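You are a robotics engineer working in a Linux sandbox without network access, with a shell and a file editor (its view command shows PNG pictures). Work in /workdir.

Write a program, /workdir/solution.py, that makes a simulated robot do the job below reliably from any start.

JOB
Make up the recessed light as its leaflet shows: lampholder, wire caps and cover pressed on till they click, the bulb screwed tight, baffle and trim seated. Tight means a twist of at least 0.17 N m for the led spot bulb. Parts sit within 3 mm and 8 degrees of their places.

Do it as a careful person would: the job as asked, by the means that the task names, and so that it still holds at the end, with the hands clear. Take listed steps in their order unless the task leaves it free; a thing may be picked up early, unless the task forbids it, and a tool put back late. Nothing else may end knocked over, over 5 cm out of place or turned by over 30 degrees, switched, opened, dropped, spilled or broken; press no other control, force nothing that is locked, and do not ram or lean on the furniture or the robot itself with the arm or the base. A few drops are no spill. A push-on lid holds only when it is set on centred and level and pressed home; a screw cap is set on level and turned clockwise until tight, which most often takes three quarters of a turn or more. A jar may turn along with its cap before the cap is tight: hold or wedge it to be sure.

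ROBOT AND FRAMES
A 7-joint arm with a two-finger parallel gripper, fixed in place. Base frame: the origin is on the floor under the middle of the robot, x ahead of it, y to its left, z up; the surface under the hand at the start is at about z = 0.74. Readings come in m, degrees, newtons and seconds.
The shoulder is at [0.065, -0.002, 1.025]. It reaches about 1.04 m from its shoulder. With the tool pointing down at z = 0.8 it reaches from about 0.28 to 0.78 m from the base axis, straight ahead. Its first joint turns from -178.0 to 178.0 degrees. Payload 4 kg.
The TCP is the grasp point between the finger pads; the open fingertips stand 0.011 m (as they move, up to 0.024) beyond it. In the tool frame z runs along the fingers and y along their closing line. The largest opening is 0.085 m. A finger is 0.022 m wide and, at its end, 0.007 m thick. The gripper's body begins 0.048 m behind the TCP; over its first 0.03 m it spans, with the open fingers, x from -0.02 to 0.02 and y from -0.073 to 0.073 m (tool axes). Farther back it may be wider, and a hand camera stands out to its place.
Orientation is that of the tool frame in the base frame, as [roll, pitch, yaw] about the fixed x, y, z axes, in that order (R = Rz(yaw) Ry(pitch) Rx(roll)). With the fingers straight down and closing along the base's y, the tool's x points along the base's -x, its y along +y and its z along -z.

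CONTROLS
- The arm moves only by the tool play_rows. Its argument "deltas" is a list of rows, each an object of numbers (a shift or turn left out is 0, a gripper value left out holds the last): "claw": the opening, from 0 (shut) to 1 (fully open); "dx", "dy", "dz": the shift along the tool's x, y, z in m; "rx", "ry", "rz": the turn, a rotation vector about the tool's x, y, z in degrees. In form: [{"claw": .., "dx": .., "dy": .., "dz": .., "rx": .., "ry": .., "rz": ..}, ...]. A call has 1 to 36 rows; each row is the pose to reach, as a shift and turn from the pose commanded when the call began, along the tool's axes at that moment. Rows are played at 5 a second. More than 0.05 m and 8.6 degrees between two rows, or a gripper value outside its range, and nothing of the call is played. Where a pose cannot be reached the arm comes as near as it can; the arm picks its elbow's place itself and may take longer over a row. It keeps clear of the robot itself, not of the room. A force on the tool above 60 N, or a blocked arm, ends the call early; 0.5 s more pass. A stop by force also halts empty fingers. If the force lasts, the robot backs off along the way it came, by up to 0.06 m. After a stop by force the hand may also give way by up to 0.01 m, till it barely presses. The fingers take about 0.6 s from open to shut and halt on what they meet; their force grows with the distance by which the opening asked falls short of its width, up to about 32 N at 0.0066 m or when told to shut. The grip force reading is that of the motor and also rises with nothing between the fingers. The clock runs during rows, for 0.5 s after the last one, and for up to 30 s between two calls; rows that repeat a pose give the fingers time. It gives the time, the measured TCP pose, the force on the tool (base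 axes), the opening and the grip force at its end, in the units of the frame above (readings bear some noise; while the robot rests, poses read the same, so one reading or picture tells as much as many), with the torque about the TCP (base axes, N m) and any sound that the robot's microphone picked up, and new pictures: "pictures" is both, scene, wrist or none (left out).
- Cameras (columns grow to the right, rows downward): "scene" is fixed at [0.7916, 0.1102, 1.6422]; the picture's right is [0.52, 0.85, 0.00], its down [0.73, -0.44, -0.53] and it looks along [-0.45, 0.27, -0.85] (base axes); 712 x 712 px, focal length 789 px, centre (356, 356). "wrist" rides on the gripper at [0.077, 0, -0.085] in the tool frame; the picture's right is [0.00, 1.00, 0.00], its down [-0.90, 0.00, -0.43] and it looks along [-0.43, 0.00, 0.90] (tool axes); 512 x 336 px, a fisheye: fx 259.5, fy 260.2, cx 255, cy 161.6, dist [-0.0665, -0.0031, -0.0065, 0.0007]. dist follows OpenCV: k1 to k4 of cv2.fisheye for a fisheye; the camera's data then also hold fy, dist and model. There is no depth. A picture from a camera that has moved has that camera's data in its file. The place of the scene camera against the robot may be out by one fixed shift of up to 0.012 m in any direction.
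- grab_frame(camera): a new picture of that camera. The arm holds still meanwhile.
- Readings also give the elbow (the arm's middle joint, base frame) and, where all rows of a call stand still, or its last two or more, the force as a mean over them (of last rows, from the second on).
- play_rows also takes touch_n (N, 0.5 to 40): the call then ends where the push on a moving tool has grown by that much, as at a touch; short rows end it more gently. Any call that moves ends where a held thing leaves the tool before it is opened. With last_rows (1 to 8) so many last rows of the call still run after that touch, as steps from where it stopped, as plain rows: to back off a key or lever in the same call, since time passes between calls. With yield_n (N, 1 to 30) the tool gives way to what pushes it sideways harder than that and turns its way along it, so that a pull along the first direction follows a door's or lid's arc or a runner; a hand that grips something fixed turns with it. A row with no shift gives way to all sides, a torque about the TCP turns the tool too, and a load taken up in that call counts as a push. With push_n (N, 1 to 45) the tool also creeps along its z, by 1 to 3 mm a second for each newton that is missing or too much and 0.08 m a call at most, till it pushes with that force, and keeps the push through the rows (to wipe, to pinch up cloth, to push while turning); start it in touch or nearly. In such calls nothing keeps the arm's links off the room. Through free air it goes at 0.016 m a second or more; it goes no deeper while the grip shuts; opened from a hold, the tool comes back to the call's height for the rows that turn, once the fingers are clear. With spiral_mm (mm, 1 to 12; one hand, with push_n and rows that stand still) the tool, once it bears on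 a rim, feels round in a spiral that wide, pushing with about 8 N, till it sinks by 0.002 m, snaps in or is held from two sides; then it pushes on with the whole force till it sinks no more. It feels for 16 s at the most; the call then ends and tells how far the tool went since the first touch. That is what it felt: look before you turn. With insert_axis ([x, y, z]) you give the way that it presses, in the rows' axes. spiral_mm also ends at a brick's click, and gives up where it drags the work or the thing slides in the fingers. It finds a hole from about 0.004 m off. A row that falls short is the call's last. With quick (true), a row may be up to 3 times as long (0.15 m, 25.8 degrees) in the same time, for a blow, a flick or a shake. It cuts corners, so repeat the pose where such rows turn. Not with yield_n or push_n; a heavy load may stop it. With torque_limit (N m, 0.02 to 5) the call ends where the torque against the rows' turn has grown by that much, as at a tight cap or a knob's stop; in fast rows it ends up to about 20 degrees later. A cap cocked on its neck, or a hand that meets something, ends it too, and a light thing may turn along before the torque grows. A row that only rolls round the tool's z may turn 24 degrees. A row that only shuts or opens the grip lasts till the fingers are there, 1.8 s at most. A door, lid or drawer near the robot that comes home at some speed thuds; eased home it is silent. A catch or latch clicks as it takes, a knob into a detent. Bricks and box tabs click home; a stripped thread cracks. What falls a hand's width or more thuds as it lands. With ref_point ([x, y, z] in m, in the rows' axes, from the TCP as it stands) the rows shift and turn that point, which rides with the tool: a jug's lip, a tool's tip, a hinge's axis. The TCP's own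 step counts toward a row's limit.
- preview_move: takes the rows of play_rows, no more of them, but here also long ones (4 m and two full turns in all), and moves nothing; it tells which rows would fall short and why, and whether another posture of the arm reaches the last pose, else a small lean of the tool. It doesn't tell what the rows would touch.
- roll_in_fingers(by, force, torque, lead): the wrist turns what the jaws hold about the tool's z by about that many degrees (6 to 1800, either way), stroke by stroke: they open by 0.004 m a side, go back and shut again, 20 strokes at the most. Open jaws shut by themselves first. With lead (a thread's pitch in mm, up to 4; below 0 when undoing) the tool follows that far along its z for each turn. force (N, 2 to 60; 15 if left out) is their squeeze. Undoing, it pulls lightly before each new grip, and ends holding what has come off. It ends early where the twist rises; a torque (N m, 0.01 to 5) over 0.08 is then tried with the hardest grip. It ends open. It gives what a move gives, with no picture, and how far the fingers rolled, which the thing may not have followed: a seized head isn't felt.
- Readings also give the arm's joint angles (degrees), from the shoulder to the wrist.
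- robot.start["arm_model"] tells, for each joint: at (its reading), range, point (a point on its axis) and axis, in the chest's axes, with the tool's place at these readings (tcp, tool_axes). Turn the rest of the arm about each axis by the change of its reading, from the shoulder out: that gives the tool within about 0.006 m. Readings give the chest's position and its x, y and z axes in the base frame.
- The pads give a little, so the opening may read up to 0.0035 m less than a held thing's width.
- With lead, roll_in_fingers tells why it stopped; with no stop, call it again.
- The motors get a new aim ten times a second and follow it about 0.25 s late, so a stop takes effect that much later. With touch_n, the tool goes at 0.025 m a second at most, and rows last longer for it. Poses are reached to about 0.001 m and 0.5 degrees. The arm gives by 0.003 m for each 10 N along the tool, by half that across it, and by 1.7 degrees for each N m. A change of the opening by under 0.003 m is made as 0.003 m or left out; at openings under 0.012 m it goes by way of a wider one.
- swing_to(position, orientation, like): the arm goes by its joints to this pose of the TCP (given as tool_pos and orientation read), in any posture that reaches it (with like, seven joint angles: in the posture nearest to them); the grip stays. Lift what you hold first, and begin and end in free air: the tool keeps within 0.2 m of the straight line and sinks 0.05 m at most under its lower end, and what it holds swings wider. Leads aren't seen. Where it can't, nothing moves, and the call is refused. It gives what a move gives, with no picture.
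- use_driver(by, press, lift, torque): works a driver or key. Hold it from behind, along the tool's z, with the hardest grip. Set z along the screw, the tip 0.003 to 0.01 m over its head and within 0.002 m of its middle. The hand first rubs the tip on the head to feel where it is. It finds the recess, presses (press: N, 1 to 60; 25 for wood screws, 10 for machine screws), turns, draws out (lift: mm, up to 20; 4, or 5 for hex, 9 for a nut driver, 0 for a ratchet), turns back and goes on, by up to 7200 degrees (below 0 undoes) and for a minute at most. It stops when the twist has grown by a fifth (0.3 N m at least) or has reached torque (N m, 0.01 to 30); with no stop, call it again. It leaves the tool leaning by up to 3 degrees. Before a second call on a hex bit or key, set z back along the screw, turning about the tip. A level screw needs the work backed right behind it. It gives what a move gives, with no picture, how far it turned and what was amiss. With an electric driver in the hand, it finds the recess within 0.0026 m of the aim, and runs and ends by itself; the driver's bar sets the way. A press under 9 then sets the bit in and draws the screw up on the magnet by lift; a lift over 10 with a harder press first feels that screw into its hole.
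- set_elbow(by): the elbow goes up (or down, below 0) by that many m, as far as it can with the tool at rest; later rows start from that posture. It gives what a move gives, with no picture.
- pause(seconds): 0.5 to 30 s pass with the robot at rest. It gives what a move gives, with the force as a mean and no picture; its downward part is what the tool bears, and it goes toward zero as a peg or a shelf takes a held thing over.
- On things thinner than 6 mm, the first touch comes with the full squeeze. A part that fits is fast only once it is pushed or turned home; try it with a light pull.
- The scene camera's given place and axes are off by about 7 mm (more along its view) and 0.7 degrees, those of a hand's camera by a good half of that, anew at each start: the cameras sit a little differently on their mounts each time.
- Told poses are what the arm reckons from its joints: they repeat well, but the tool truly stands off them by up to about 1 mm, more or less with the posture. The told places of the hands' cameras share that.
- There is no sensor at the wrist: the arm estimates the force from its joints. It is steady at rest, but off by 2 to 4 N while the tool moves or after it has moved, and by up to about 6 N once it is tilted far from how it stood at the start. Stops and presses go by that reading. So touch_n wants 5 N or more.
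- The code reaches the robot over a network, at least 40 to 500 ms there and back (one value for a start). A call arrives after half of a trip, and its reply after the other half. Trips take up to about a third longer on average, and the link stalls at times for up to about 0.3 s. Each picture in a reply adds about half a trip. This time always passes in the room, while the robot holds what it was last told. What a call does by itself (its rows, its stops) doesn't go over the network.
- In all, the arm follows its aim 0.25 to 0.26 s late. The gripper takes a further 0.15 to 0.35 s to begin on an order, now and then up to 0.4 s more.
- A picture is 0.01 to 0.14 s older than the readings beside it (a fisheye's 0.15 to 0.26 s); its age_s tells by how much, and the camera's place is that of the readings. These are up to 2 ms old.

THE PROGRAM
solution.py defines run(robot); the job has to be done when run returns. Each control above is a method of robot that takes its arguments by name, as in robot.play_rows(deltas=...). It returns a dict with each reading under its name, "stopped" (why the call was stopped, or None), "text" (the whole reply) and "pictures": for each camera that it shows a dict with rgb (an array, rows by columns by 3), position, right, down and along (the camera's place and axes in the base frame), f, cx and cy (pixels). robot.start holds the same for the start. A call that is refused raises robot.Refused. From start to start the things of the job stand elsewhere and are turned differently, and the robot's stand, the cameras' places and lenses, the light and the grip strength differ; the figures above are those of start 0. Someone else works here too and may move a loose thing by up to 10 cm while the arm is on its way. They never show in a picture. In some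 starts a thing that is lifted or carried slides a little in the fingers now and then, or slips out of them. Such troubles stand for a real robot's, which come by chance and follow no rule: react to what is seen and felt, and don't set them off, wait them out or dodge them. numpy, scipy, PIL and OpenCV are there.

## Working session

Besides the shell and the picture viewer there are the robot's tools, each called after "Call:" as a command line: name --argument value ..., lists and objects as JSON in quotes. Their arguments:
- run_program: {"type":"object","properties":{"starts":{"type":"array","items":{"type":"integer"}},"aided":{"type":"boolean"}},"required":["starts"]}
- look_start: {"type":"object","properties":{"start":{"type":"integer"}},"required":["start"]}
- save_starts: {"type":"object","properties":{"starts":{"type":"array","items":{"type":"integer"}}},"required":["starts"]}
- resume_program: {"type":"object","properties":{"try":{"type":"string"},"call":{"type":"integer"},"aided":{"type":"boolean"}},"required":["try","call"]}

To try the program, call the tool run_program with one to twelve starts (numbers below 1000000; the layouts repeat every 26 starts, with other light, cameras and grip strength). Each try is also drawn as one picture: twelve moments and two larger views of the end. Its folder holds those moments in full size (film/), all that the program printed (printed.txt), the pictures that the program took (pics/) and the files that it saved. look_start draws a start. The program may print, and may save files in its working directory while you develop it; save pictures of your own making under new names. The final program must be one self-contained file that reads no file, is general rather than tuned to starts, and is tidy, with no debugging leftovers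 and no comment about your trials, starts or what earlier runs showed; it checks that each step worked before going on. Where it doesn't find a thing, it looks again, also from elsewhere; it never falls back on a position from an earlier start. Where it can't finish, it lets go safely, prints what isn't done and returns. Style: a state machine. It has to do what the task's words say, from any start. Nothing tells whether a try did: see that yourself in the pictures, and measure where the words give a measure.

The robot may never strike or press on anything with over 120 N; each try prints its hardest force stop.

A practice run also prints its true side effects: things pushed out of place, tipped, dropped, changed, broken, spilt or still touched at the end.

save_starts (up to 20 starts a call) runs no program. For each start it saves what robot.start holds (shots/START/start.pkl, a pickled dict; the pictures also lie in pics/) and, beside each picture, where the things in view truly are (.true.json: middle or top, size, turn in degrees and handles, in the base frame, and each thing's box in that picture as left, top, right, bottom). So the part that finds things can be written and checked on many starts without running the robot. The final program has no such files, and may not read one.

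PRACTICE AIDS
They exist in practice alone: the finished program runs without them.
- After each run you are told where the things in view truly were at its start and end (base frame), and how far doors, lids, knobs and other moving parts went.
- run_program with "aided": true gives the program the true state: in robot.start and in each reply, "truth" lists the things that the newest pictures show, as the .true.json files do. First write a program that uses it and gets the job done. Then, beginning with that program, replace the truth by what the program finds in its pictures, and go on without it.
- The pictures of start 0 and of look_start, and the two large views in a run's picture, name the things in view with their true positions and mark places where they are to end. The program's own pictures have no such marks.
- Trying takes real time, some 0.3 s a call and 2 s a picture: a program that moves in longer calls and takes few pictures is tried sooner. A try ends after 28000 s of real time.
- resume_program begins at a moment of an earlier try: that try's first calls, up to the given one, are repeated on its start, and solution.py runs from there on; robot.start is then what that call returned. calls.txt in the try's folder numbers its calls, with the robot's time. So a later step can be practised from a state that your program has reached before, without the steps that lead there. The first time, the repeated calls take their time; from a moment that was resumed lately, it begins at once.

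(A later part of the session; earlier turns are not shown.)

```bash
cd /workdir && cat dev/p5_job.py | sed -n 420,520p; cat dev/p4_bench.py
```

```text
            raise Fault("the fingers can't get at the bulb")
        arm.travel(tool.shifted(UP * HOVER))
        arm.set_opening(0.068)
        found = fit(BULB, self.home, [arm.look()], (0.004, 0.004, 0.004, 0, 0, 0))
        NOTE("bulb", found.quality, (found.pose.p - self.home.p) * 1000, TRUE(BULB, found.pose))  # DBG
        if arm.lower(tool, 0.005, 8) > 0.003:
            raise Fault("the fingers met the bulb's top")
        for _ in range(5):
            reply = arm.note(self.robot.roll_in_fingers(by=1300, force=20, torque=BULB_TWIST, lead=BULB_PITCH_MM))
            if "twist" in (reply["stopped"] or "") and reply["fingers rolled"] < 45:
                break
        else:
            raise Fault("the bulb did not come tight")
        self.lift_hand()
        self.thing.pose = self.bench.housing @ level(UP * BULB_TIGHT_AT)
        proud = self.fingers_on(self.thing.pose(UP * BULB.height))
        self.lift_hand()
        if abs(proud) > 0.003:
            raise Fault("the bulb is not all the way in")
        return "advance"

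    def seat(self):
        """Feels at three points that the ring lies level and all the way down."""
        for side in (0, 120, 240):
            proud = self.fingers_on(self.home(0.058 * heading(side) + UP * self.shape.height))
            self.lift_hand()
            if abs(proud) > 0.0028:
                raise Fault("the " + self.shape.name + " is not seated")
        return "advance"

    def advance(self):
        self.thing.fixed = True
        self.steps.pop(0)
        self.thing = None
        self.faults = self.picks = self.misses = self.refusals = 0
        self.arm.failed.clear()
        return "locate" if self.steps else "retreat"

    # ---- trouble and the end

    def recover(self):
        """Frees the hand, puts aside what it still holds and takes the step up again."""
        if self.planner is None:
            self.bench = None
            self.arm.rise(0.1)
            return "survey"
        if not self.steps:
            return "retreat"
        if self.holding():
            self.arm.go(self.arm.pose.shifted(UP * 0.01))
            self.check_grip(anyhow=self.shape is not CAP)
            grasp = self.move.grasp._replace(grip=self.grip, posture=self.arm.joints)
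            moves = self.planner.ways_aside(self.thing, [grasp], True) or self.planner.ways_aside(self.thing, [grasp], False)
            self.move = moves[0] if moves else self.move._replace(place=self.thing.pose, final=False)
            return "carry"
        if self.grip:
            self.thing.pose, self.grip = self.arm.pose @ self.grip, None
            self.spots = [at_height(self.thing.middle, TABLE + 0.02)]
        elif self.thing and np.linalg.norm(self.thing.pose.p - self.home.p) < 0.02:
            self.spots = [self.thing.middle]
        self.arm.rise()
        if self.spots:
            self.forget_thing()
        return "examine"

    def give_up(self):
        """Sets down what the hand still holds where it was taken from."""
        if self.holding():
            tool = self.tool_for(self.thing.pose)
            self.arm.travel(tool.shifted(UP * HOVER))
            self.arm.lower(tool.shifted(-UP * 0.004))
            self.let_go(self.thing.pose, 0.004)
        return "retreat"

    def retreat(self):
        self.arm.rise(0.06)
        return "report"

    def report(self):
        if self.steps:
            print("Not done:", ", ".join(step.shape.name for step in self.steps), "-", self.trouble)
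        else:
            print("The light is made up.")


def run(robot):
    Job(robot).run()


# ---------------------------------------------------------------- what is where

class Thing:
    """A thing on the bench. `view` is the picture that its pose was taken from."""

    def __init__(self, shape, pose, quality=1.0, view=None):
        self.shape, self.pose, self.quality, self.view = shape, pose, quality, view
        self.fixed = shape in (HOUSING, LEAFLET)

    @property
    def middle(self):
        return self.pose(self.shape.middle)

    @property
    def range(self):
        return np.linalg.norm(self.view.eye.p - self.middle) if self.view else 0.3


class Bench:
    """The things found so far, kept up to date from each picture."""

    def __init__(self, housing, leaflet):
        self.housing, self.leaflet = housing, leaflet
        self.things = [Thing(HOUSING, housing), Thing(LEAFLET, leaflet)]
        self.mirages = []
        self.table_marks = [leaflet([x, y, 0]) for x in (-0.2, 0.2) for y in (0, 0.15)]

    def solids(self, without=None):
        return [solid for thing in self.things if thing is not without for solid in solids_of(thing.shape, thing.pose)]

    def loose(self, shape):
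        return [thing for thing in self.things if thing.shape is shape and not thing.fixed]

    def left(self, shape):
        return shape.count - sum(thing.shape is shape and thing.fixed for thing in self.things)

    def forget(self, thing):
        self.things = [other for other in self.things if other is not thing]

    def hidden(self, points, view, things):
        """Which points lie inside or behind one of the things."""
        rays = points + np.arange(0, 0.2, 0.003)[:, None, None] * unit(view.eye.p - points)
        gaps = [solid.gap(rays) for thing in things for solid in solids_of(thing.shape, thing.pose)]
        return (np.min(gaps, axis=(0, 1)) < 0) if gaps else np.zeros(len(points), bool)

    def in_plain_sight(self, thing, view):
        points = thing.pose(thing.shape.hull[::max(1, len(thing.shape.hull) // 20)])
        others = [other for other in self.things if other is not thing]
        shown = view.shows(points) & ~self.hidden(points, view, others)
        return np.linalg.norm(view.eye.p - thing.middle) < 0.3 and shown.mean() > 0.85

    def enter(self, new):
        """Takes in a sighting, unless it is off the bench or a part of something seen better."""
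        x, y, _ = self.housing.inverse()(new.middle)
        if new.quality < 0.6 or not (-0.42 < x < 0.52 and -0.32 < y < 0.34):
            return
        doubted = any(shape is new.shape and np.linalg.norm(p - new.middle) < 0.02 for shape, p in self.mirages)
        if doubted and new.quality < 0.9 and new.range > 0.24:
            return
        for old in self.loose(new.shape):
            apart = np.linalg.norm(old.middle - new.middle)
            if apart < new.shape.radius + 0.007:
                better = new.quality - 0.8 * new.range > old.quality - 0.8 * old.range - 0.03 * (old.view is not new.view)
                if better or old.view is None or (apart > 0.006 and old.view is not new.view and new.range < 0.3 and new.quality > 0.85):
                    old.pose, old.quality, old.view = new.pose, new.quality, new.view
                return
        rivals = [thing for thing in self.things if thing.fixed or thing.shape is STAND or new.quality < 0.8]
        if not self.hidden(new.pose([UP * new.shape.height * 0.6]), new.view, rivals)[0]:
            self.things.append(new)

    def observe(self, view):
        """Takes in all that a picture shows on the table."""
        for shape, finder in FINDERS.items():
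            for found in sorted(finder(view, TABLE) if self.left(shape) else (), key=lambda f: -f.quality):
                self.enter(Thing(shape, found.pose, found.quality, view))
        for thing in list(self.things):
            if not thing.fixed and thing.view is not view and self.in_plain_sight(thing, view):
                there = fit(thing.shape, thing.pose, [view])
                if there.quality < 0.45 or (thing.shape is CAP and orangeness(view, there.pose(CAP.middle)) < 0.35):
                    self.forget(thing)
        for shape in FINDERS:
            ranked = sorted(self.loose(shape), key=lambda thing: -thing.quality - 0.1 * (thing.view is view))
            for thing in ranked[self.left(shape):]:
                if thing.quality < 0.8 or not self.left(shape):
                    self.forget(thing)

    def mark_table(self):
        """Notes that there is table under everything now known."""
        self.table_marks += [thing.middle for thing in self.things if thing.quality > 0.8 and thing.shape is not LEAFLET]

    def on_table(self, points):
        """How far points lie inside the part of the table that things were seen on."""
        sides = ConvexHull(np.array(self.table_marks)[:, :2]).equations
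        return -(points[..., :2] @ sides[:, :2].T + sides[:, 2]).max(-1)

    def harm(self, places):
        """How likely a part that fell from these places is to be lost: from high up, near an edge or over a hollow."""
        inside, height = self.on_table(places), places[..., 2] - TABLE
        over_hollow = np.min([solid._replace(wall=0).side(places)
                              for solid in solids_of(HOUSING, self.housing) if solid.wall], axis=0) < 0.015
        return 1 + height / 0.03 * (0.5 + 8 * np.exp(-inside / 0.1)) + 12 * over_hollow + 1000 * np.maximum(-inside, 0)

    def grid(self):
        x, y = np.meshgrid(np.arange(-0.36, 0.48, 0.015), np.arange(-0.27, 0.3, 0.015))
        return self.housing(np.stack([x, y, 0 * x], axis=-1))

    def free_spots(self, thing, foot):
        """Places well inside the table and the arm's reach with room round them, the handiest first."""
        spots = self.grid().reshape(-1, 3)
        inside = self.on_table(spots)
        room = np.min([solid._replace(wall=0).gap(spots) for solid in self.solids(thing)], axis=0) - thing.shape.radius
        reach = np.linalg.norm((spots - foot)[:, :2], axis=1)
        cost = (100 * np.linalg.norm((spots - thing.middle)[:, :2], axis=1) + 1000 * np.maximum(0.06 - room, 0)
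                + 500 * np.maximum(np.abs(reach - 0.51) - 0.11, 0) + 1000 * np.maximum(0.025 - inside, 0))
        chosen = []
        for k in np.argsort(cost):
            if room[k] > 0.012 and inside[k] > 0 and all(np.linalg.norm(spots[k] - s) > 0.04 for s, _ in chosen):
                chosen.append((spots[k], cost[k]))
            if len(chosen) == 6:
                break
        return chosen


# ---------------------------------------------------------------- choosing grasps

# How the fingers take a part: the tool's pose in the part's frame, and the opening that they shut to.
# A hold that isn't `final` serves only to move the part to a better place on the table.
# With `skew`, the fingers come askew, `span` apart, and turn the part by that angle about its x as they shut.
Hold = namedtuple("Hold", "tool width cost final skew span")


def hold(point, depth, width, slant, cost, final=True):
    """The fingertips `depth` beyond a point of the part, slanted from its axis about their closing line."""
    R = tool_down(0, slant)
    return Hold(Pose(np.array(point) - R[:, 2] * (fingertip(width) - depth), R), width, cost, final, 0, width)


def cramped_hold(shape, across, skew, slant, aside):
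    """A hold for a lying part with little room round it: by its sides (`across` 0) or its ends (90), maybe askew."""
    width, span = (round(float(np.abs(heading(a)[:2]) @ (2 * shape.radius, shape.height)), 3) for a in (across, across + skew))
    straight = hold(shape.middle, 0.005, width, slant, 25 + 0.5 * abs(skew) + 1000 * abs(aside), False)
    tool = straight.tool.turned(turn([across, 0, 0]), shape.middle)
    return straight._replace(tool=tool.shifted(aside * tool.R[:, 0]), skew=skew, span=span)


def turning_hold(slant):
    """A hold near one end of an overturned cover."""
    return hold((-0.03 * np.sign(slant), 0, COVER.height), 0.0, 0.060, slant, 0, False)


def slants(least, most, step=15):
    return sorted({sign * slant for slant in range(least, most + 1, step) for sign in (1, -1)})


HOLDS = {
    HOLDER: [hold((0, 0, 0.026), 0.007, 0.038, s, 0.3 * abs(s), abs(s) <= 15) for s in slants(0, 105)]
    + [hold((0, 0, 0.012), 0.007, 0.038, s, 30, False) for s in slants(120, 165)],
    BULB: [hold((0, 0, 0.0555), 0.012, 0.050, s, 0.3 * abs(abs(s) - 34) + 20 * (s > 0), abs(s) < 80)
           for s in slants(14, 144, 10)]
    + [hold((0, 0, 0.012), 0.006, 0.026, s, 40, False) for s in slants(60, 135)],
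    CAP: [hold((0, 0, 0.0115), depth, 0.014, s, 0.3 * abs(s) + 20 * (depth < 0.005))
          for s in slants(0, 15) for depth in (0.004, 0.009)]
    + [hold((0, 0, 0.0115), 0.004, 0.014, s, 0.5 * abs(abs(s) - 45) + 4 * (s > 0), False)
       for s in slants(31, 59, 7) + slants(75, 90)]
    + [hold((0, 0, 0.0075), 0.004, 0.014, s, 25, False) for s in slants(105, 135)]
    + [cramped_hold(CAP, across, skew, s, aside) for across in (0, 90, -90) for skew in (0, -13, 13, -26, 26)
       for s in slants(75, 105) for aside in (0, -0.005, 0.005) if abs(skew) < 20 or not across],
    COVER: [hold((x, 0, 0.0), 0.0, 0.060, s, 0.4 * abs(s) + 500 * abs(x), abs(x) < 0.04 and abs(s) <= 40)
            for s in slants(0, 50, 10) for x in (0, -0.015, 0.015, -0.03, 0.03, -0.045, 0.045)]
    + [turning_hold(s) for s in slants(120, 132, 6)]
    + [hold((0, 0, COVER.height), 0.0, 0.060, s, 5, False) for s in slants(150, 180)],
    BAFFLE: [hold((0, y, 0.019 + 0.00012 * abs(s)), 0.0, 0.008, s, abs(s)) for s in slants(0, 15) for y in (-0.063, 0.063)],
    TRIM: [hold((0, y, 0.002), 0.0, 0.0225, s, 0.4 * abs(s)) for s in slants(0, 36, 12) for y in (-0.0638, 0.0638)],
}
HOVER = 0.045
DETOUR = 45

# `grip` is the part's pose in the tool frame; `play` is how far each finger opens off it.
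Grasp = namedtuple("Grasp", "tool posture grip hold play cost")
Move = namedtuple("Move", "grasp place play final cost")


def settled(shape, pose):
    """Where a part that is put down in a pose comes to rest."""
    if shape is not COVER or not 0.1 < pose.axis[2] < 0.5:
        return pose
    yaw = bearing(-pose.axis)
    return level(at_height(pose.p + 0.04 * heading(yaw), TABLE), yaw)


class Planner:
    """Chooses how to take a part and where to put it, within the arm's reach and the room round the hand."""

    def __init__(self, arm, bench):
        self.arm, self.bench = arm, bench

    def snags(self, thing):
        """How often taking a part has gone wrong where it lies now."""
        return sum(np.linalg.norm(tool.p - thing.middle) < 0.04 for tool in self.arm.failed)

    def strain(self, tools, width, plays, solids):
        """The cost of working at each tool pose (inf where it can't be done), the fingers' play and the posture."""
        cost, play = np.full(len(tools), np.inf), np.zeros(len(tools))
        if not tools:
            return cost, play, np.zeros((0, 7))
        (low, posture), (high, above) = (self.arm.ease([tool.shifted(UP * k) for tool in tools]) for k in (0, HOVER))
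        margin = np.minimum(low, high)
        able = np.nonzero((margin > 7) & (np.abs(posture - above).max(1) < 45))[0]
        wrist = hand(width)[hand(width)[:, 2] < -0.03]
        able = able[clearance(wrist, [tools[k] for k in able], [TABLE_TOP]) > 0.006]
        shut = clearance(hand(width), [tools[k] for k in able], solids, 0.01)
        able, shut = able[shut > 0.0005], shut[shut > 0.0005]
        for each in plays:
            gap = clearance(hand(width + 2 * each), [tools[k] for k in able], solids, 0.01)
            tight = 3000 * (0.01 - gap) + 2500 * (plays[0] - each) + 15000 * np.maximum(0.004 - gap, 0)
            better = (gap > 0.0015) & (tight < cost[able])
            cost[able[better]], play[able[better]] = tight[better], each
            able = able[gap < 0.01]
        cost += 2 * np.maximum(20 - margin, 0) + np.maximum(np.abs(posture[:, 0]) - 75, 0) + 6 * (posture[:, 5] < 0)
        for k in np.nonzero(np.isfinite(cost))[0]:
            cost[k] += 40 * (self.arm.setbacks(tools[k]) + self.arm.setbacks(tools[k].shifted(UP * HOVER)))
        return cost, play, posture

    def grasps(self, shape, pose, solids, final_only=False):
        """For each hold that can be had on a part, the best way to get it."""
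        floor = pose(shape.hull)[:, 2].min()
        spins = [pose @ level([0, 0, 0], spin) for spin in range(0, 360, 180 if shape is COVER else 15)]
        options = []
        for each in HOLDS[shape]:
            for spun in spins if each.final or not final_only else ():
                spun = spun.turned(turn(spun.R[:, 0] * each.skew), spun(shape.middle)) if each.skew else spun
                tool = spun @ each.tool
                if tool.axis[2] < -0.46 and abs(tool.R[2, 1]) < (0.14 if shape is CAP else 0.52):
                    up = unit(UP - tool.R[2, 1] * tool.R[:, 1])
                    tips = tool(hand(each.width)[hand(each.width)[:, 2] > 0])
                    options.append((each, spun, tool.shifted(up * max(0, floor + 0.0013 - tips[:, 2].min()) / up[2])))
        best = {}
        for span in {each.span for each, _, _ in options}:
            alike = [option for option in options if option[0].span == span]
            strains = self.strain([tool for _, _, tool in alike], span, (0.008, 0.005, 0.0025), solids)
            for (each, spun, tool), cost, play, posture in zip(alike, *strains):
                cost += each.cost + 25 * abs(tool.R[2, 1])
                if np.isfinite(cost) and (id(each) not in best or cost < best[id(each)].cost):
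                    best[id(each)] = Grasp(tool, posture, tool.inverse() @ spun, each, play, cost)
        return sorted(best.values(), key=lambda grasp: grasp.cost)

    def placings(self, grasp, places, solids, final):
        """The moves that bring a grasped part to one of the places, the best first."""
        places = [place for place in places if (place @ grasp.grip.inverse()).axis[2] < (-0.25 if final else -0.46)]
        tools = [place @ grasp.grip.inverse() for place in places]
        costs, plays, postures = self.strain(tools, grasp.hold.width, (0.005, 0.002), solids)
        costs += 0.06 * np.abs(postures - grasp.posture).max(1) + 15 * (postures[:, 5] * grasp.posture[5] < 0)
        return [Move(grasp, places[k], plays[k], final, grasp.cost + costs[k])
                for k in np.argsort(costs) if np.isfinite(costs[k])]

    def homes(self, shape, home):
        return [home @ level([0, 0, 0], spin) for spin in range(0, 360, 180 if shape is COVER else 15)]

    def straight_home(self, shape, grasps, home, solids):
        best = None
        for grasp in grasps:
            if grasp.hold.final and (best is None or grasp.cost < best.cost - 3):
                for move in self.placings(grasp, self.homes(shape, home), solids, True)[:1]:
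                    best = move if best is None or move.cost < best.cost else best
        return best

    def rests(self, thing, spot, upright, solids):
        """The ways to put a part down at a spot: upright, or else such that it is easily taken up and turned.

        A cover is turned upright by standing it on its end, leaning so that it falls the right way."""
        shape, yaws = thing.shape, range(0, 360, 20)
        overturned = shape is COVER and thing.pose.axis[2] < 0
        if upright and overturned:
            poses = [lying(COVER, spot, yaw, 18) for yaw in yaws]
        elif upright:
            return [level(spot, yaw) for yaw in yaws] if shape is not BULB else []
        elif overturned or shape in (HOLDER, BULB, CAP):
            poses = [reversed_ends(COVER, level(spot, yaw)) if overturned else
                     lying(shape, spot, yaw, BULB_RISE * (shape is BULB)) @ level([0, 0, 0], 180) for yaw in yaws]
            onward = turning_hold(-126) if overturned else hold(shape.middle, 0.0, 2 * shape.radius, -45, 0)
            costs = self.strain([pose @ onward.tool for pose in poses], onward.width, (0.008,), solids)[0]
            poses = [pose for pose, cost in zip(poses, costs) if cost <= min(costs.min() + 8, 25)]
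        else:
            return []
        return [pose @ level([0, 0, 0], spin) for pose in poses for spin in (0, 180)]

    def ways_aside(self, thing, grasps, upright):
        """The moves that put a part down at a free spot, the best first."""
        solids, moves = self.bench.solids(thing), []
        for spot, cost in self.bench.free_spots(thing, self.arm.kin.foot):
            if moves and moves[0].cost < grasps[0].cost + cost + 5:
                break
            places = self.rests(thing, spot, upright, solids)
            moves += [move._replace(cost=move.cost + cost)
                      for grasp in grasps for move in self.placings(grasp, places, solids, False)[:1]]
            moves.sort(key=lambda move: move.cost)
        return moves

    def plan(self, thing, pose, home, detours=2):
        """The best move home, else to a resting place from which at most `detours` - 1 more are needed."""
        solids = self.bench.solids(thing)
        grasps = self.grasps(thing.shape, pose, solids, not detours)
        direct = self.straight_home(thing.shape, grasps, home, solids)
        if not detours or not grasps or (direct and direct.cost < DETOUR + 15):
            return direct
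        options = [direct] if direct else []
        for upright in (True, False):
            for move in self.ways_aside(thing, grasps[:8], upright)[:3]:
                if options and move.cost + DETOUR > min(option.cost for option in options):
                    break
                then = self.plan(thing, settled(thing.shape, move.place), home, detours - 1)
                if then:
                    options.append(move._replace(cost=move.cost + DETOUR + then.cost))
                    break
        return min(options, key=lambda move: move.cost, default=None)

    def safest_track(self, start, end, radius, reach):
        """The track over the bench with the least harm from a fall along it, for a load of a radius, within a reach."""
        cells = self.bench.grid()
        for solid in self.arm.solids:
            cells[..., 2] = np.maximum(cells[..., 2], solid.top * (solid._replace(wall=0).side(cells) < radius))
        index, cells = np.arange(cells[..., 0].size).reshape(cells.shape[:2]), cells.reshape(-1, 3) + UP * 0.011
        out = np.linalg.norm((cells - self.arm.kin.foot)[:, :2], axis=1)
        harm = self.bench.harm(cells) + 1000 * np.maximum(np.maximum(out - reach, 0.33 - out), 0)
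        a, b = np.hstack([[p.ravel(), q.ravel()] for p, q in (
            (index[1:], index[:-1]), (index[:, 1:], index[:, :-1]),
            (index[1:, 1:], index[:-1, :-1]), (index[1:, :-1], index[:-1, 1:]))])
        graph = coo_matrix((np.linalg.norm(cells[a] - cells[b], axis=1) * (harm[a] + harm[b]), (a, b)), (len(cells),) * 2)
        first, last = (np.argmin(np.linalg.norm((cells - p)[:, :2], axis=1)) for p in (start, end))
        onward, path = dijkstra(graph, False, last, True)[1], [first]
        while path[-1] != last:
            path.append(onward[path[-1]])
        return np.vstack([start, gaussian_filter1d(cells[path], 1.5, axis=0, mode="nearest")[1:-1], end])

    def carry_way(self, goal, margin):
        """The way to a goal on which the load would come to least harm in a fall, or None if the arm has none."""
        arm, middle = self.arm, self.arm.load.mean(0)
        start, end = arm.pose(middle), goal(middle)
        radius = np.linalg.norm((arm.load - middle) @ goal.R[:2].T, axis=1).max() + margin + 0.01
        share, length = np.linspace(0, 1, 20)[:, None], np.linalg.norm(end - start)
        aside = np.sin(np.pi * share) * np.cross(UP, unit(at_height(end - start, 0)))
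        tracks = [start + share * (end - start) + bow * aside for bow in (0, -0.08, 0.08, -0.16, 0.16) if abs(bow) <= length]
        tracks += [self.safest_track(start, end, radius, reach) for reach in (0.76, 0.7, 0.64) if length > 0.05]

        def risk(way):
            poses = [arm.pose] + way + [goal]
            lowest = np.array([at_height(pose(middle), pose(arm.load)[:, 2].min()) for pose in poses])
            harm = self.bench.harm(lowest)
            return (harm[1:] + harm[:-1]) @ np.maximum(np.linalg.norm(np.diff(lowest, axis=0), axis=1), 0.018)

        ways = [way for track in tracks for way in arm.low_ways(track, goal, margin)]
        return next(filter(arm.can_follow, sorted(ways, key=risk)), None)

    def pressing(self, point, width, solids, slants=(0,)):
        """The easiest tool pose with the fingertips on a point, or None."""
        tools = [Pose(point - R[:, 2] * fingertip(width) + UP * 0.011 * abs(R[2, 0]), R)
                 for R in (tool_down(yaw, slant) for yaw in range(0, 360, 15) for slant in slants)]
        costs = (self.strain(tools, width, (0.0,), solids)[0] + [0.5 * angle_between(tool.axis, -UP) for tool in tools]
                 + 0.05 * np.abs(self.arm.ease(tools)[1] - self.arm.joints).max(1))
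        return tools[np.argmin(costs)] if np.isfinite(costs.min()) else None

    def slide(self, thing):
        """A free way along the table to where a part that can't be gripped can be, or None."""
        solids, options = self.bench.solids(thing), []
        inward = bearing(self.arm.kin.foot - thing.pose.p)
        for shift in (length * heading(inward + off) for length in (0.04, 0.07, 0.1) for off in slants(0, 90, 30)):
            end = thing.pose.shifted(shift)
            gaps = clearance(thing.shape.hull, between(thing.pose, end, 10), solids)
            if gaps.min() >= min(0.008, gaps[0] - 0.0005) and self.bench.on_table(end.p) > 0:
                options += [(grasp.cost + 100 * np.linalg.norm(shift), shift)
                            for grasp in self.grasps(thing.shape, end, solids)[:1]]
        return min(options, key=lambda option: option[0])[1] if options else None
```

Call:
run_program --starts '[24,27,30,33,34,39,40,20,17,18,19,21]' --aided true

```text
start 24: the program ran to its end; ended at 1096 s after 473 calls; force stops 0; side effects: none; picture: runs/033_start24/film.png
truly, at the start (base frame, m): light baffle middle [0.356, 0.224, 0.758], turned 113.0 degrees; light trim ring middle [0.436, 0.417, 0.749], turned -139.0 degrees; porcelain lampholder middle [0.671, 0.104, 0.759], turned 111.0 degrees; led spot bulb middle [0.788, -0.04, 0.76], turned 120.0 degrees; push-on wire cap middle [0.654, 0.296, 0.747], turned -126.0 degrees; push-on wire cap middle [0.683, 0.039, 0.747], turned 47.0 degrees; push-on wire cap middle [0.66, -0.127, 0.747], turned 121.0 degrees; splice cover middle [0.821, 0.149, 0.745], turned 17.0 degrees
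truly, at the end (base frame, m): light baffle middle [0.552, 0.255, 0.826], turned 83.0 degrees; light trim ring middle [0.552, 0.255, 0.846], turned -169.0 degrees; led spot bulb middle [0.552, 0.254, 0.812], turned -117.0 degrees; splice cover middle [0.635, 0.171, 0.799], turned -45.0 degrees; recessed light leaflet middle [0.812, 0.443, 0.873], turned -48.0 degrees
cap/carry t417: FAULT the wire cap slipped out of the fingers
cap/examine t432: examined 1.0000 [ 0.0572 -0.1657  0.0059] true-est [0.  0.1 1.1] tilt 88/93.3 dyaw -92
The light is made up.

start 27: the program ran to its end; ended at 1064 s after 434 calls; force stops 0; side effects: none; picture: runs/033_start27/film.png
truly, at the start (base frame, m): light baffle middle [0.187, 0.487, 0.758], turned -19.0 degrees; light trim ring middle [0.358, 0.634, 0.749], turned 44.0 degrees; porcelain lampholder middle [0.436, 0.187, 0.759], turned -154.0 degrees; led spot bulb middle [0.722, 0.179, 0.76], turned -114.0 degrees; push-on wire cap middle [0.566, 0.447, 0.747], turned 9.0 degrees; push-on wire cap middle [0.474, 0.108, 0.747], turned -159.0 degrees; push-on wire cap middle [0.548, 0.068, 0.747], turned 164.0 degrees; splice cover middle [0.63, 0.251, 0.745], turned -52.0 degrees
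truly, at the end (base frame, m): light baffle middle [0.446, 0.431, 0.826], turned -63.0 degrees; light trim ring middle [0.447, 0.432, 0.846], turned 44.0 degrees; porcelain lampholder middle [0.446, 0.431, 0.781], turned -92.0 degrees; led spot bulb middle [0.446, 0.431, 0.812], turned -73.0 degrees; splice cover middle [0.529, 0.348, 0.799], turned -45.0 degrees; recessed light leaflet middle [0.726, 0.546, 0.873], turned -29.0 degrees
cap/press t804: FAULT the wire cap did not click home
cap/examine t818: examined 0.9236 [ 0.1178 -0.0003  0.0503] true-est [-1.3  0.1 -1.3] tilt 0/4.3 dyaw -71
cover/insert t875: spiral 7.2565
The light is made up.

start 30: the program ran to its end; ended at 899 s after 385 calls; force stops 1, the hardest at 60 N; side effects: none; picture: runs/033_start30/film.png
truly, at the start (base frame, m): light baffle middle [0.261, 0.47, 0.758], turned -88.0 degrees; light trim ring middle [0.371, 0.648, 0.749], turned 45.0 degrees; porcelain lampholder middle [0.432, 0.294, 0.759], turned 165.0 degrees; led spot bulb middle [0.453, 0.198, 0.76], turned 80.0 degrees; push-on wire cap middle [0.661, 0.156, 0.747], turned -179.0 degrees; push-on wire cap middle [0.59, 0.05, 0.747], turned -23.0 degrees; push-on wire cap middle [0.398, 0.24, 0.747], turned -90.0 degrees; splice cover middle [0.709, 0.271, 0.745], turned 57.0 degrees
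truly, at the end (base frame, m): light baffle middle [0.446, 0.432, 0.826], turned -119.0 degrees; light trim ring middle [0.447, 0.432, 0.846], turned 44.0 degrees; porcelain lampholder middle [0.446, 0.431, 0.781], turned 150.0 degrees; led spot bulb middle [0.446, 0.431, 0.812], turned 138.0 degrees; splice cover middle [0.529, 0.348, 0.799], turned -45.0 degrees; recessed light leaflet middle [0.747, 0.551, 0.873], turned -54.0 degrees
bulb/insert t158: spiral 4.8172
The light is made up.

start 33: the program ran to its end; ended at 916 s after 403 calls; force stops 0; side effects: none; picture: runs/033_start33/film.png
truly, at the start (base frame, m): light baffle middle [0.504, 0.443, 0.758], turned 2.0 degrees; light trim ring middle [0.719, 0.403, 0.749], turned 108.0 degrees; porcelain lampholder middle [0.673, -0.023, 0.759], turned 25.0 degrees; led spot bulb middle [0.496, 0.218, 0.76], turned -21.0 degrees; push-on wire cap middle [0.714, 0.221, 0.747], turned 31.0 degrees; push-on wire cap middle [0.504, 0.075, 0.747], turned 65.0 degrees; push-on wire cap middle [0.442, -0.058, 0.747], turned 6.0 degrees; splice cover middle [0.554, -0.077, 0.745], turned -178.0 degrees
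truly, at the end (base frame, m): light baffle middle [0.62, 0.19, 0.826], turned 1.0 degrees; light trim ring middle [0.62, 0.191, 0.846], turned 62.0 degrees; porcelain lampholder middle [0.62, 0.19, 0.781], turned 40.0 degrees; led spot bulb middle [0.62, 0.19, 0.812], turned -71.0 degrees; splice cover middle [0.62, 0.072, 0.799], turned -90.0 degrees; recessed light leaflet middle [0.918, 0.036, 0.873], turned -82.0 degrees
cover/insert t743: spiral 8.0580
The light is made up.

start 34: the program ran to its end; ended at 980 s after 398 calls; force stops 0; side effects: none; picture: runs/033_start34/film.png
truly, at the start (base frame, m): light baffle middle [0.079, 0.568, 0.758], turned -114.0 degrees; light trim ring middle [0.215, 0.732, 0.749], turned -59.0 degrees; porcelain lampholder middle [0.543, 0.211, 0.759], turned 155.0 degrees; led spot bulb middle [0.287, 0.383, 0.76], turned -72.0 degrees; push-on wire cap middle [0.527, 0.447, 0.747], turned -155.0 degrees; push-on wire cap middle [0.351, 0.265, 0.747], turned -160.0 degrees; push-on wire cap middle [0.409, 0.258, 0.747], turned 174.0 degrees; splice cover middle [0.488, 0.337, 0.745], turned -2.0 degrees
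truly, at the end (base frame, m): light baffle middle [0.339, 0.538, 0.826], turned 91.0 degrees; light trim ring middle [0.34, 0.538, 0.846], turned -44.0 degrees; porcelain lampholder middle [0.339, 0.537, 0.781], turned 170.0 degrees; led spot bulb middle [0.339, 0.537, 0.812], turned -87.0 degrees; splice cover middle [0.423, 0.454, 0.799], turned -45.0 degrees; recessed light leaflet middle [0.53, 0.762, 0.873], turned -49.0 degrees
The light is made up.

start 39: the program ran to its end; ended at 1006 s after 511 calls; force stops 0; side effects: none; picture: runs/033_start39/film.png
truly, at the start (base frame, m): light baffle middle [0.072, 0.656, 0.758], turned -165.0 degrees; light trim ring middle [0.235, 0.804, 0.749], turned -162.0 degrees; porcelain lampholder middle [0.213, 0.589, 0.759], turned 153.0 degrees; led spot bulb middle [0.237, 0.469, 0.76], turned 14.0 degrees; push-on wire cap middle [0.43, 0.252, 0.747], turned -159.0 degrees; push-on wire cap middle [0.521, 0.47, 0.747], turned 29.0 degrees; push-on wire cap middle [0.331, 0.483, 0.747], turned 18.0 degrees; splice cover middle [0.458, 0.379, 0.745], turned -76.0 degrees
truly, at the end (base frame, m): light baffle middle [0.34, 0.608, 0.826], turned -166.0 degrees; light trim ring middle [0.235, 0.804, 0.749], turned -162.0 degrees; porcelain lampholder middle [0.34, 0.608, 0.781], turned 126.0 degrees; led spot bulb middle [0.34, 0.608, 0.812], turned -41.0 degrees; splice cover middle [0.423, 0.525, 0.799], turned -45.0 degrees; recessed light leaflet middle [0.646, 0.749, 0.873], turned -47.0 degrees
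lampholder/survey t2: FAULT a swing was stopped: the arm was blocked (arm near the robot's body); the commanded pose is now the measured one
cap/carry t625: FAULT a swing was stopped: the held thing left the tool; the commanded pose is now the measured one
cap/examine t638: examined 1.0000 [ 0.0924 -0.1183  0.0065] true-est [1.1 0.7 0.5] tilt 88/84.0 dyaw 90
cap/locate t741: not where it was 0.8611 [0.2968 0.4376 0.7495] true-est [ 0.2  1.4 -0.5] tilt 0/0.0 dyaw -101
baffle/seat t889: FAULT the fingers can't get at the baffle
baffle/examine t897: examined 0.5139 [0.0005 0.0007 0.0865] true-est [ 0.   0.5 -0.5] tilt 0/3.7 dyaw -121
baffle/measure t904: not where it was 0.4139 [0.3398 0.6079 0.8265] true-est [ 0.2  0.1 -0.5] tilt 0/3.7 dyaw -121
baffle/examine t941: examined 0.5134 [0.003  0.003  0.0876] true-est [-3.4  0.7 -1.6] tilt 0/14.5 dyaw -122
baffle/measure t951: not where it was 0.4371 [0.3431 0.6077 0.8276] true-est [-3.1  0.3 -1.6] tilt 0/14.5 dyaw -122
baffle/examine t998: examined 0.6739 [-0.0004  0.0019  0.0852] true-est [-0.2 -0.9  0.8] tilt 0/0.4 dyaw -121
baffle/measure t1005: not where it was 0.4327 [0.3401 0.6075 0.8252] true-est [-0.1  0.5  0.8] tilt 0/0.4 dyaw -121
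baffle/search t1005: FAULT the baffle was not found
Not done: baffle, trim - the baffle was not found

start 40: the program ran to its end; ended at 873 s after 402 calls; force stops 0; side effects: none; picture: runs/033_start40/film.png
truly, at the start (base frame, m): light baffle middle [0.071, 0.52, 0.758], turned -9.0 degrees; light trim ring middle [0.202, 0.666, 0.749], turned -131.0 degrees; porcelain lampholder middle [0.186, 0.446, 0.759], turned 57.0 degrees; led spot bulb middle [0.256, 0.332, 0.76], turned -112.0 degrees; push-on wire cap middle [0.601, 0.386, 0.747], turned -4.0 degrees; push-on wire cap middle [0.468, 0.473, 0.747], turned -168.0 degrees; push-on wire cap middle [0.449, 0.124, 0.747], turned -5.0 degrees; splice cover middle [0.452, 0.33, 0.745], turned -100.0 degrees
truly, at the end (base frame, m): light baffle middle [0.304, 0.502, 0.826], turned -53.0 degrees; light trim ring middle [0.304, 0.503, 0.846], turned -115.0 degrees; porcelain lampholder middle [0.304, 0.502, 0.781], turned 25.0 degrees; led spot bulb middle [0.304, 0.502, 0.812], turned -102.0 degrees; splice cover middle [0.387, 0.419, 0.799], turned -45.0 degrees; recessed light leaflet middle [0.543, 0.655, 0.873], turned -40.0 degrees
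The light is made up.

start 20: the program ran to its end; ended at 890 s after 419 calls; force stops 0; side effects: none; picture: runs/033_start20/film.png
truly, at the start (base frame, m): light baffle middle [0.005, 0.617, 0.758], turned -53.0 degrees; light trim ring middle [0.154, 0.73, 0.749], turned 125.0 degrees; porcelain lampholder middle [0.448, 0.43, 0.759], turned -119.0 degrees; led spot bulb middle [0.488, 0.283, 0.76], turned -14.0 degrees; push-on wire cap middle [0.465, 0.197, 0.747], turned -179.0 degrees; push-on wire cap middle [0.138, 0.481, 0.747], turned -1.0 degrees; push-on wire cap middle [0.163, 0.444, 0.747], turned 174.0 degrees; splice cover middle [0.311, 0.328, 0.745], turned -91.0 degrees
truly, at the end (base frame, m): light baffle middle [0.27, 0.538, 0.826], turned -53.0 degrees; light trim ring middle [0.27, 0.538, 0.846], turned 139.0 degrees; porcelain lampholder middle [0.269, 0.537, 0.781], turned -89.0 degrees; led spot bulb middle [0.269, 0.537, 0.812], turned 28.0 degrees; splice cover middle [0.352, 0.454, 0.799], turned -45.0 degrees; recessed light leaflet middle [0.501, 0.715, 0.873], turned -48.0 degrees
bulb/pick t106: moved? 0.0000
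bulb/locate t109: not where it was 0.9062 [0.4881 0.2842 0.761 ] true-est [94.9 27.8 -1. ] tilt 74/74.0 dyaw 95
The light is made up.

start 17: the program ran to its end; ended at 850 s after 404 calls; force stops 0; side effects: none; picture: runs/033_start17/film.png
truly, at the start (base frame, m): light baffle middle [0.14, 0.523, 0.758], turned -68.0 degrees; light trim ring middle [0.265, 0.661, 0.749], turned 142.0 degrees; porcelain lampholder middle [0.544, 0.464, 0.759], turned 39.0 degrees; led spot bulb middle [0.26, 0.35, 0.76], turned -126.0 degrees; push-on wire cap middle [0.342, 0.277, 0.747], turned -153.0 degrees; push-on wire cap middle [0.591, 0.357, 0.747], turned -109.0 degrees; push-on wire cap middle [0.366, 0.245, 0.747], turned -149.0 degrees; splice cover middle [0.614, 0.258, 0.745], turned -127.0 degrees
truly, at the end (base frame, m): light baffle middle [0.374, 0.431, 0.826], turned -112.0 degrees; light trim ring middle [0.374, 0.43, 0.846], turned 95.0 degrees; porcelain lampholder middle [0.375, 0.431, 0.781], turned 70.0 degrees; led spot bulb middle [0.375, 0.431, 0.812], turned 163.0 degrees; splice cover middle [0.458, 0.348, 0.799], turned 135.0 degrees; recessed light leaflet middle [0.623, 0.605, 0.873], turned -42.0 degrees
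cap/measure t261: not where it was 0.3333 [0.3421 0.2768 0.747 ] true-est [ 23.9 -31.8   0. ] tilt 90/90.0 dyaw 5
The light is made up.

start 18: the program ran to its end; ended at 868 s after 404 calls; force stops 0; side effects: none; picture: runs/033_start18/film.png
truly, at the start (base frame, m): light baffle middle [0.154, 0.557, 0.758], turned -46.0 degrees; light trim ring middle [0.27, 0.773, 0.749], turned 41.0 degrees; porcelain lampholder middle [0.589, 0.356, 0.759], turned 177.0 degrees; led spot bulb middle [0.507, 0.123, 0.76], turned -15.0 degrees; push-on wire cap middle [0.32, 0.369, 0.747], turned 49.0 degrees; push-on wire cap middle [0.69, 0.316, 0.747], turned 98.0 degrees; push-on wire cap middle [0.582, 0.211, 0.747], turned -127.0 degrees; splice cover middle [0.501, 0.285, 0.745], turned -30.0 degrees
truly, at the end (base frame, m): light baffle middle [0.374, 0.502, 0.826], turned -76.0 degrees; light trim ring middle [0.374, 0.501, 0.846], turned -21.0 degrees; led spot bulb middle [0.375, 0.502, 0.812], turned -53.0 degrees; splice cover middle [0.458, 0.419, 0.799], turned -45.0 degrees; recessed light leaflet middle [0.573, 0.637, 0.873], turned -44.0 degrees
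cover/insert t703: spiral 7.1006
The light is made up.

start 19: the program ran to its end; ended at 1015 s after 399 calls; force stops 0; side effects: none; picture: runs/033_start19/film.png
truly, at the start (base frame, m): light baffle middle [0.304, 0.304, 0.758], turned -56.0 degrees; light trim ring middle [0.388, 0.469, 0.749], turned -51.0 degrees; porcelain lampholder middle [0.536, 0.415, 0.759], turned 124.0 degrees; led spot bulb middle [0.692, 0.28, 0.76], turned 32.0 degrees; push-on wire cap middle [0.78, 0.165, 0.747], turned 18.0 degrees; push-on wire cap middle [0.577, 0.088, 0.747], turned 7.0 degrees; push-on wire cap middle [0.546, 0.046, 0.747], turned -11.0 degrees; splice cover middle [0.466, 0.134, 0.745], turned -109.0 degrees; recessed light leaflet middle [0.731, 0.483, 0.873], turned -37.0 degrees
truly, at the end (base frame, m): light baffle middle [0.481, 0.325, 0.826], turned -91.0 degrees; light trim ring middle [0.482, 0.325, 0.846], turned -51.0 degrees; porcelain lampholder middle [0.481, 0.325, 0.781], turned 137.0 degrees; led spot bulb middle [0.481, 0.325, 0.812], turned 29.0 degrees; splice cover middle [0.564, 0.242, 0.799], turned -45.0 degrees; recessed light leaflet middle [0.731, 0.483, 0.873], turned -37.0 degrees
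cover/insert t810: spiral 8.4145
The light is made up.

start 21: the program ran to its end; ended at 1204 s after 567 calls; force stops 0; side effects: none; picture: runs/033_start21/film.png
truly, at the start (base frame, m): light baffle middle [0.063, 0.689, 0.758], turned 133.0 degrees; light trim ring middle [0.244, 0.795, 0.749], turned -51.0 degrees; porcelain lampholder middle [0.442, 0.407, 0.759], turned -99.0 degrees; led spot bulb middle [0.557, 0.374, 0.76], turned -41.0 degrees; push-on wire cap middle [0.537, 0.488, 0.747], turned 0.0 degrees; push-on wire cap middle [0.377, 0.368, 0.747], turned -18.0 degrees; push-on wire cap middle [0.532, 0.315, 0.747], turned -27.0 degrees; splice cover middle [0.665, 0.507, 0.745], turned 84.0 degrees
truly, at the end (base frame, m): light baffle middle [0.34, 0.608, 0.826], turned 130.0 degrees; light trim ring middle [0.244, 0.795, 0.749], turned -51.0 degrees; porcelain lampholder middle [0.34, 0.608, 0.781], turned -81.0 degrees; led spot bulb middle [0.34, 0.608, 0.812], turned -27.0 degrees; splice cover middle [0.423, 0.525, 0.799], turned 135.0 degrees; recessed light leaflet middle [0.479, 0.86, 0.873], turned -41.0 degrees
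lampholder/carry t62: FAULT the lampholder has turned too far in the fingers
bulb/insert t183: spiral 5.4773
cap/carry t376: carry stopped stopped in row 9: the held thing left the tool; th False
cap/carry t378: FAULT the wire cap slipped out of the fingers
cap/examine t390: examined 1.0000 [ 0.2693 -0.0115  0.0057] true-est [-0.5  1.1  1.3] tilt 88/91.9 dyaw -89
cap/pick t427: moved? 0.0000
cap/locate t430: not where it was 0.7708 [0.5227 0.4079 0.7457] true-est [47.3 27.1  1.3] tilt 88/88.1 dyaw 58
baffle/seat t902: FAULT the fingers can't get at the baffle
baffle/examine t912: examined 0.5861 [ 0.004  -0.0004  0.0857] true-est [-3.1  4.2  0.3] tilt 0/18.7 dyaw 177
baffle/measure t920: not where it was 0.4167 [0.3425 0.6046 0.8257] true-est [-2.5  3.4  0.3] tilt 0/18.7 dyaw 177
baffle/examine t964: examined 0.5552 [ 0.0013 -0.0001  0.0859] true-est [-1.5  2.2  0.1] tilt 0/1.1 dyaw 179
baffle/seat t984: FAULT the fingers can't get at the baffle
baffle/examine t992: examined 0.5806 [0.0012 0.0002 0.0856] true-est [-1.6  1.8  0.4] tilt 0/1.1 dyaw 179
baffle/seat t1013: FAULT the fingers can't get at the baffle
baffle/examine t1021: examined 0.5833 [0.0013 0.0001 0.086 ] true-est [-1.6  2.  -0. ] tilt 0/1.5 dyaw 134
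baffle/seat t1042: FAULT the fingers can't get at the baffle
baffle/examine t1050: examined 0.5889 [0.001  0.0003 0.0862] true-est [-1.6  1.6 -0.2] tilt 0/3.9 dyaw 179
baffle/insert t1080: spiral 5.9209
baffle/seat t1102: FAULT the fingers can't get at the baffle
baffle/examine t1112: examined 0.5917 [ 0.0036 -0.0008  0.086 ] true-est [-2.6  4.2  0. ] tilt 0/18.0 dyaw 173
baffle/measure t1121: not where it was 0.4250 [0.342  0.6047 0.826 ] true-est [-2.   3.3  0. ] tilt 0/18.0 dyaw 173
baffle/examine t1165: examined 0.5821 [ 0.0012 -0.0002  0.0863] true-est [-1.3  2.1 -0.3] tilt 0/1.0 dyaw 175
baffle/seat t1184: FAULT the fingers can't get at the baffle
baffle/examine t1194: examined 0.5917 [ 0.0035 -0.0009  0.0858] true-est [-2.5  4.2  0.2] tilt 0/16.7 dyaw 128
baffle/measure t1202: not where it was 0.4194 [0.342  0.6046 0.8258] true-est [-2.   3.4  0.2] tilt 0/16.7 dyaw 128
baffle/search t1202: FAULT the baffle was not found
Not done: baffle, trim - the baffle was not found
```

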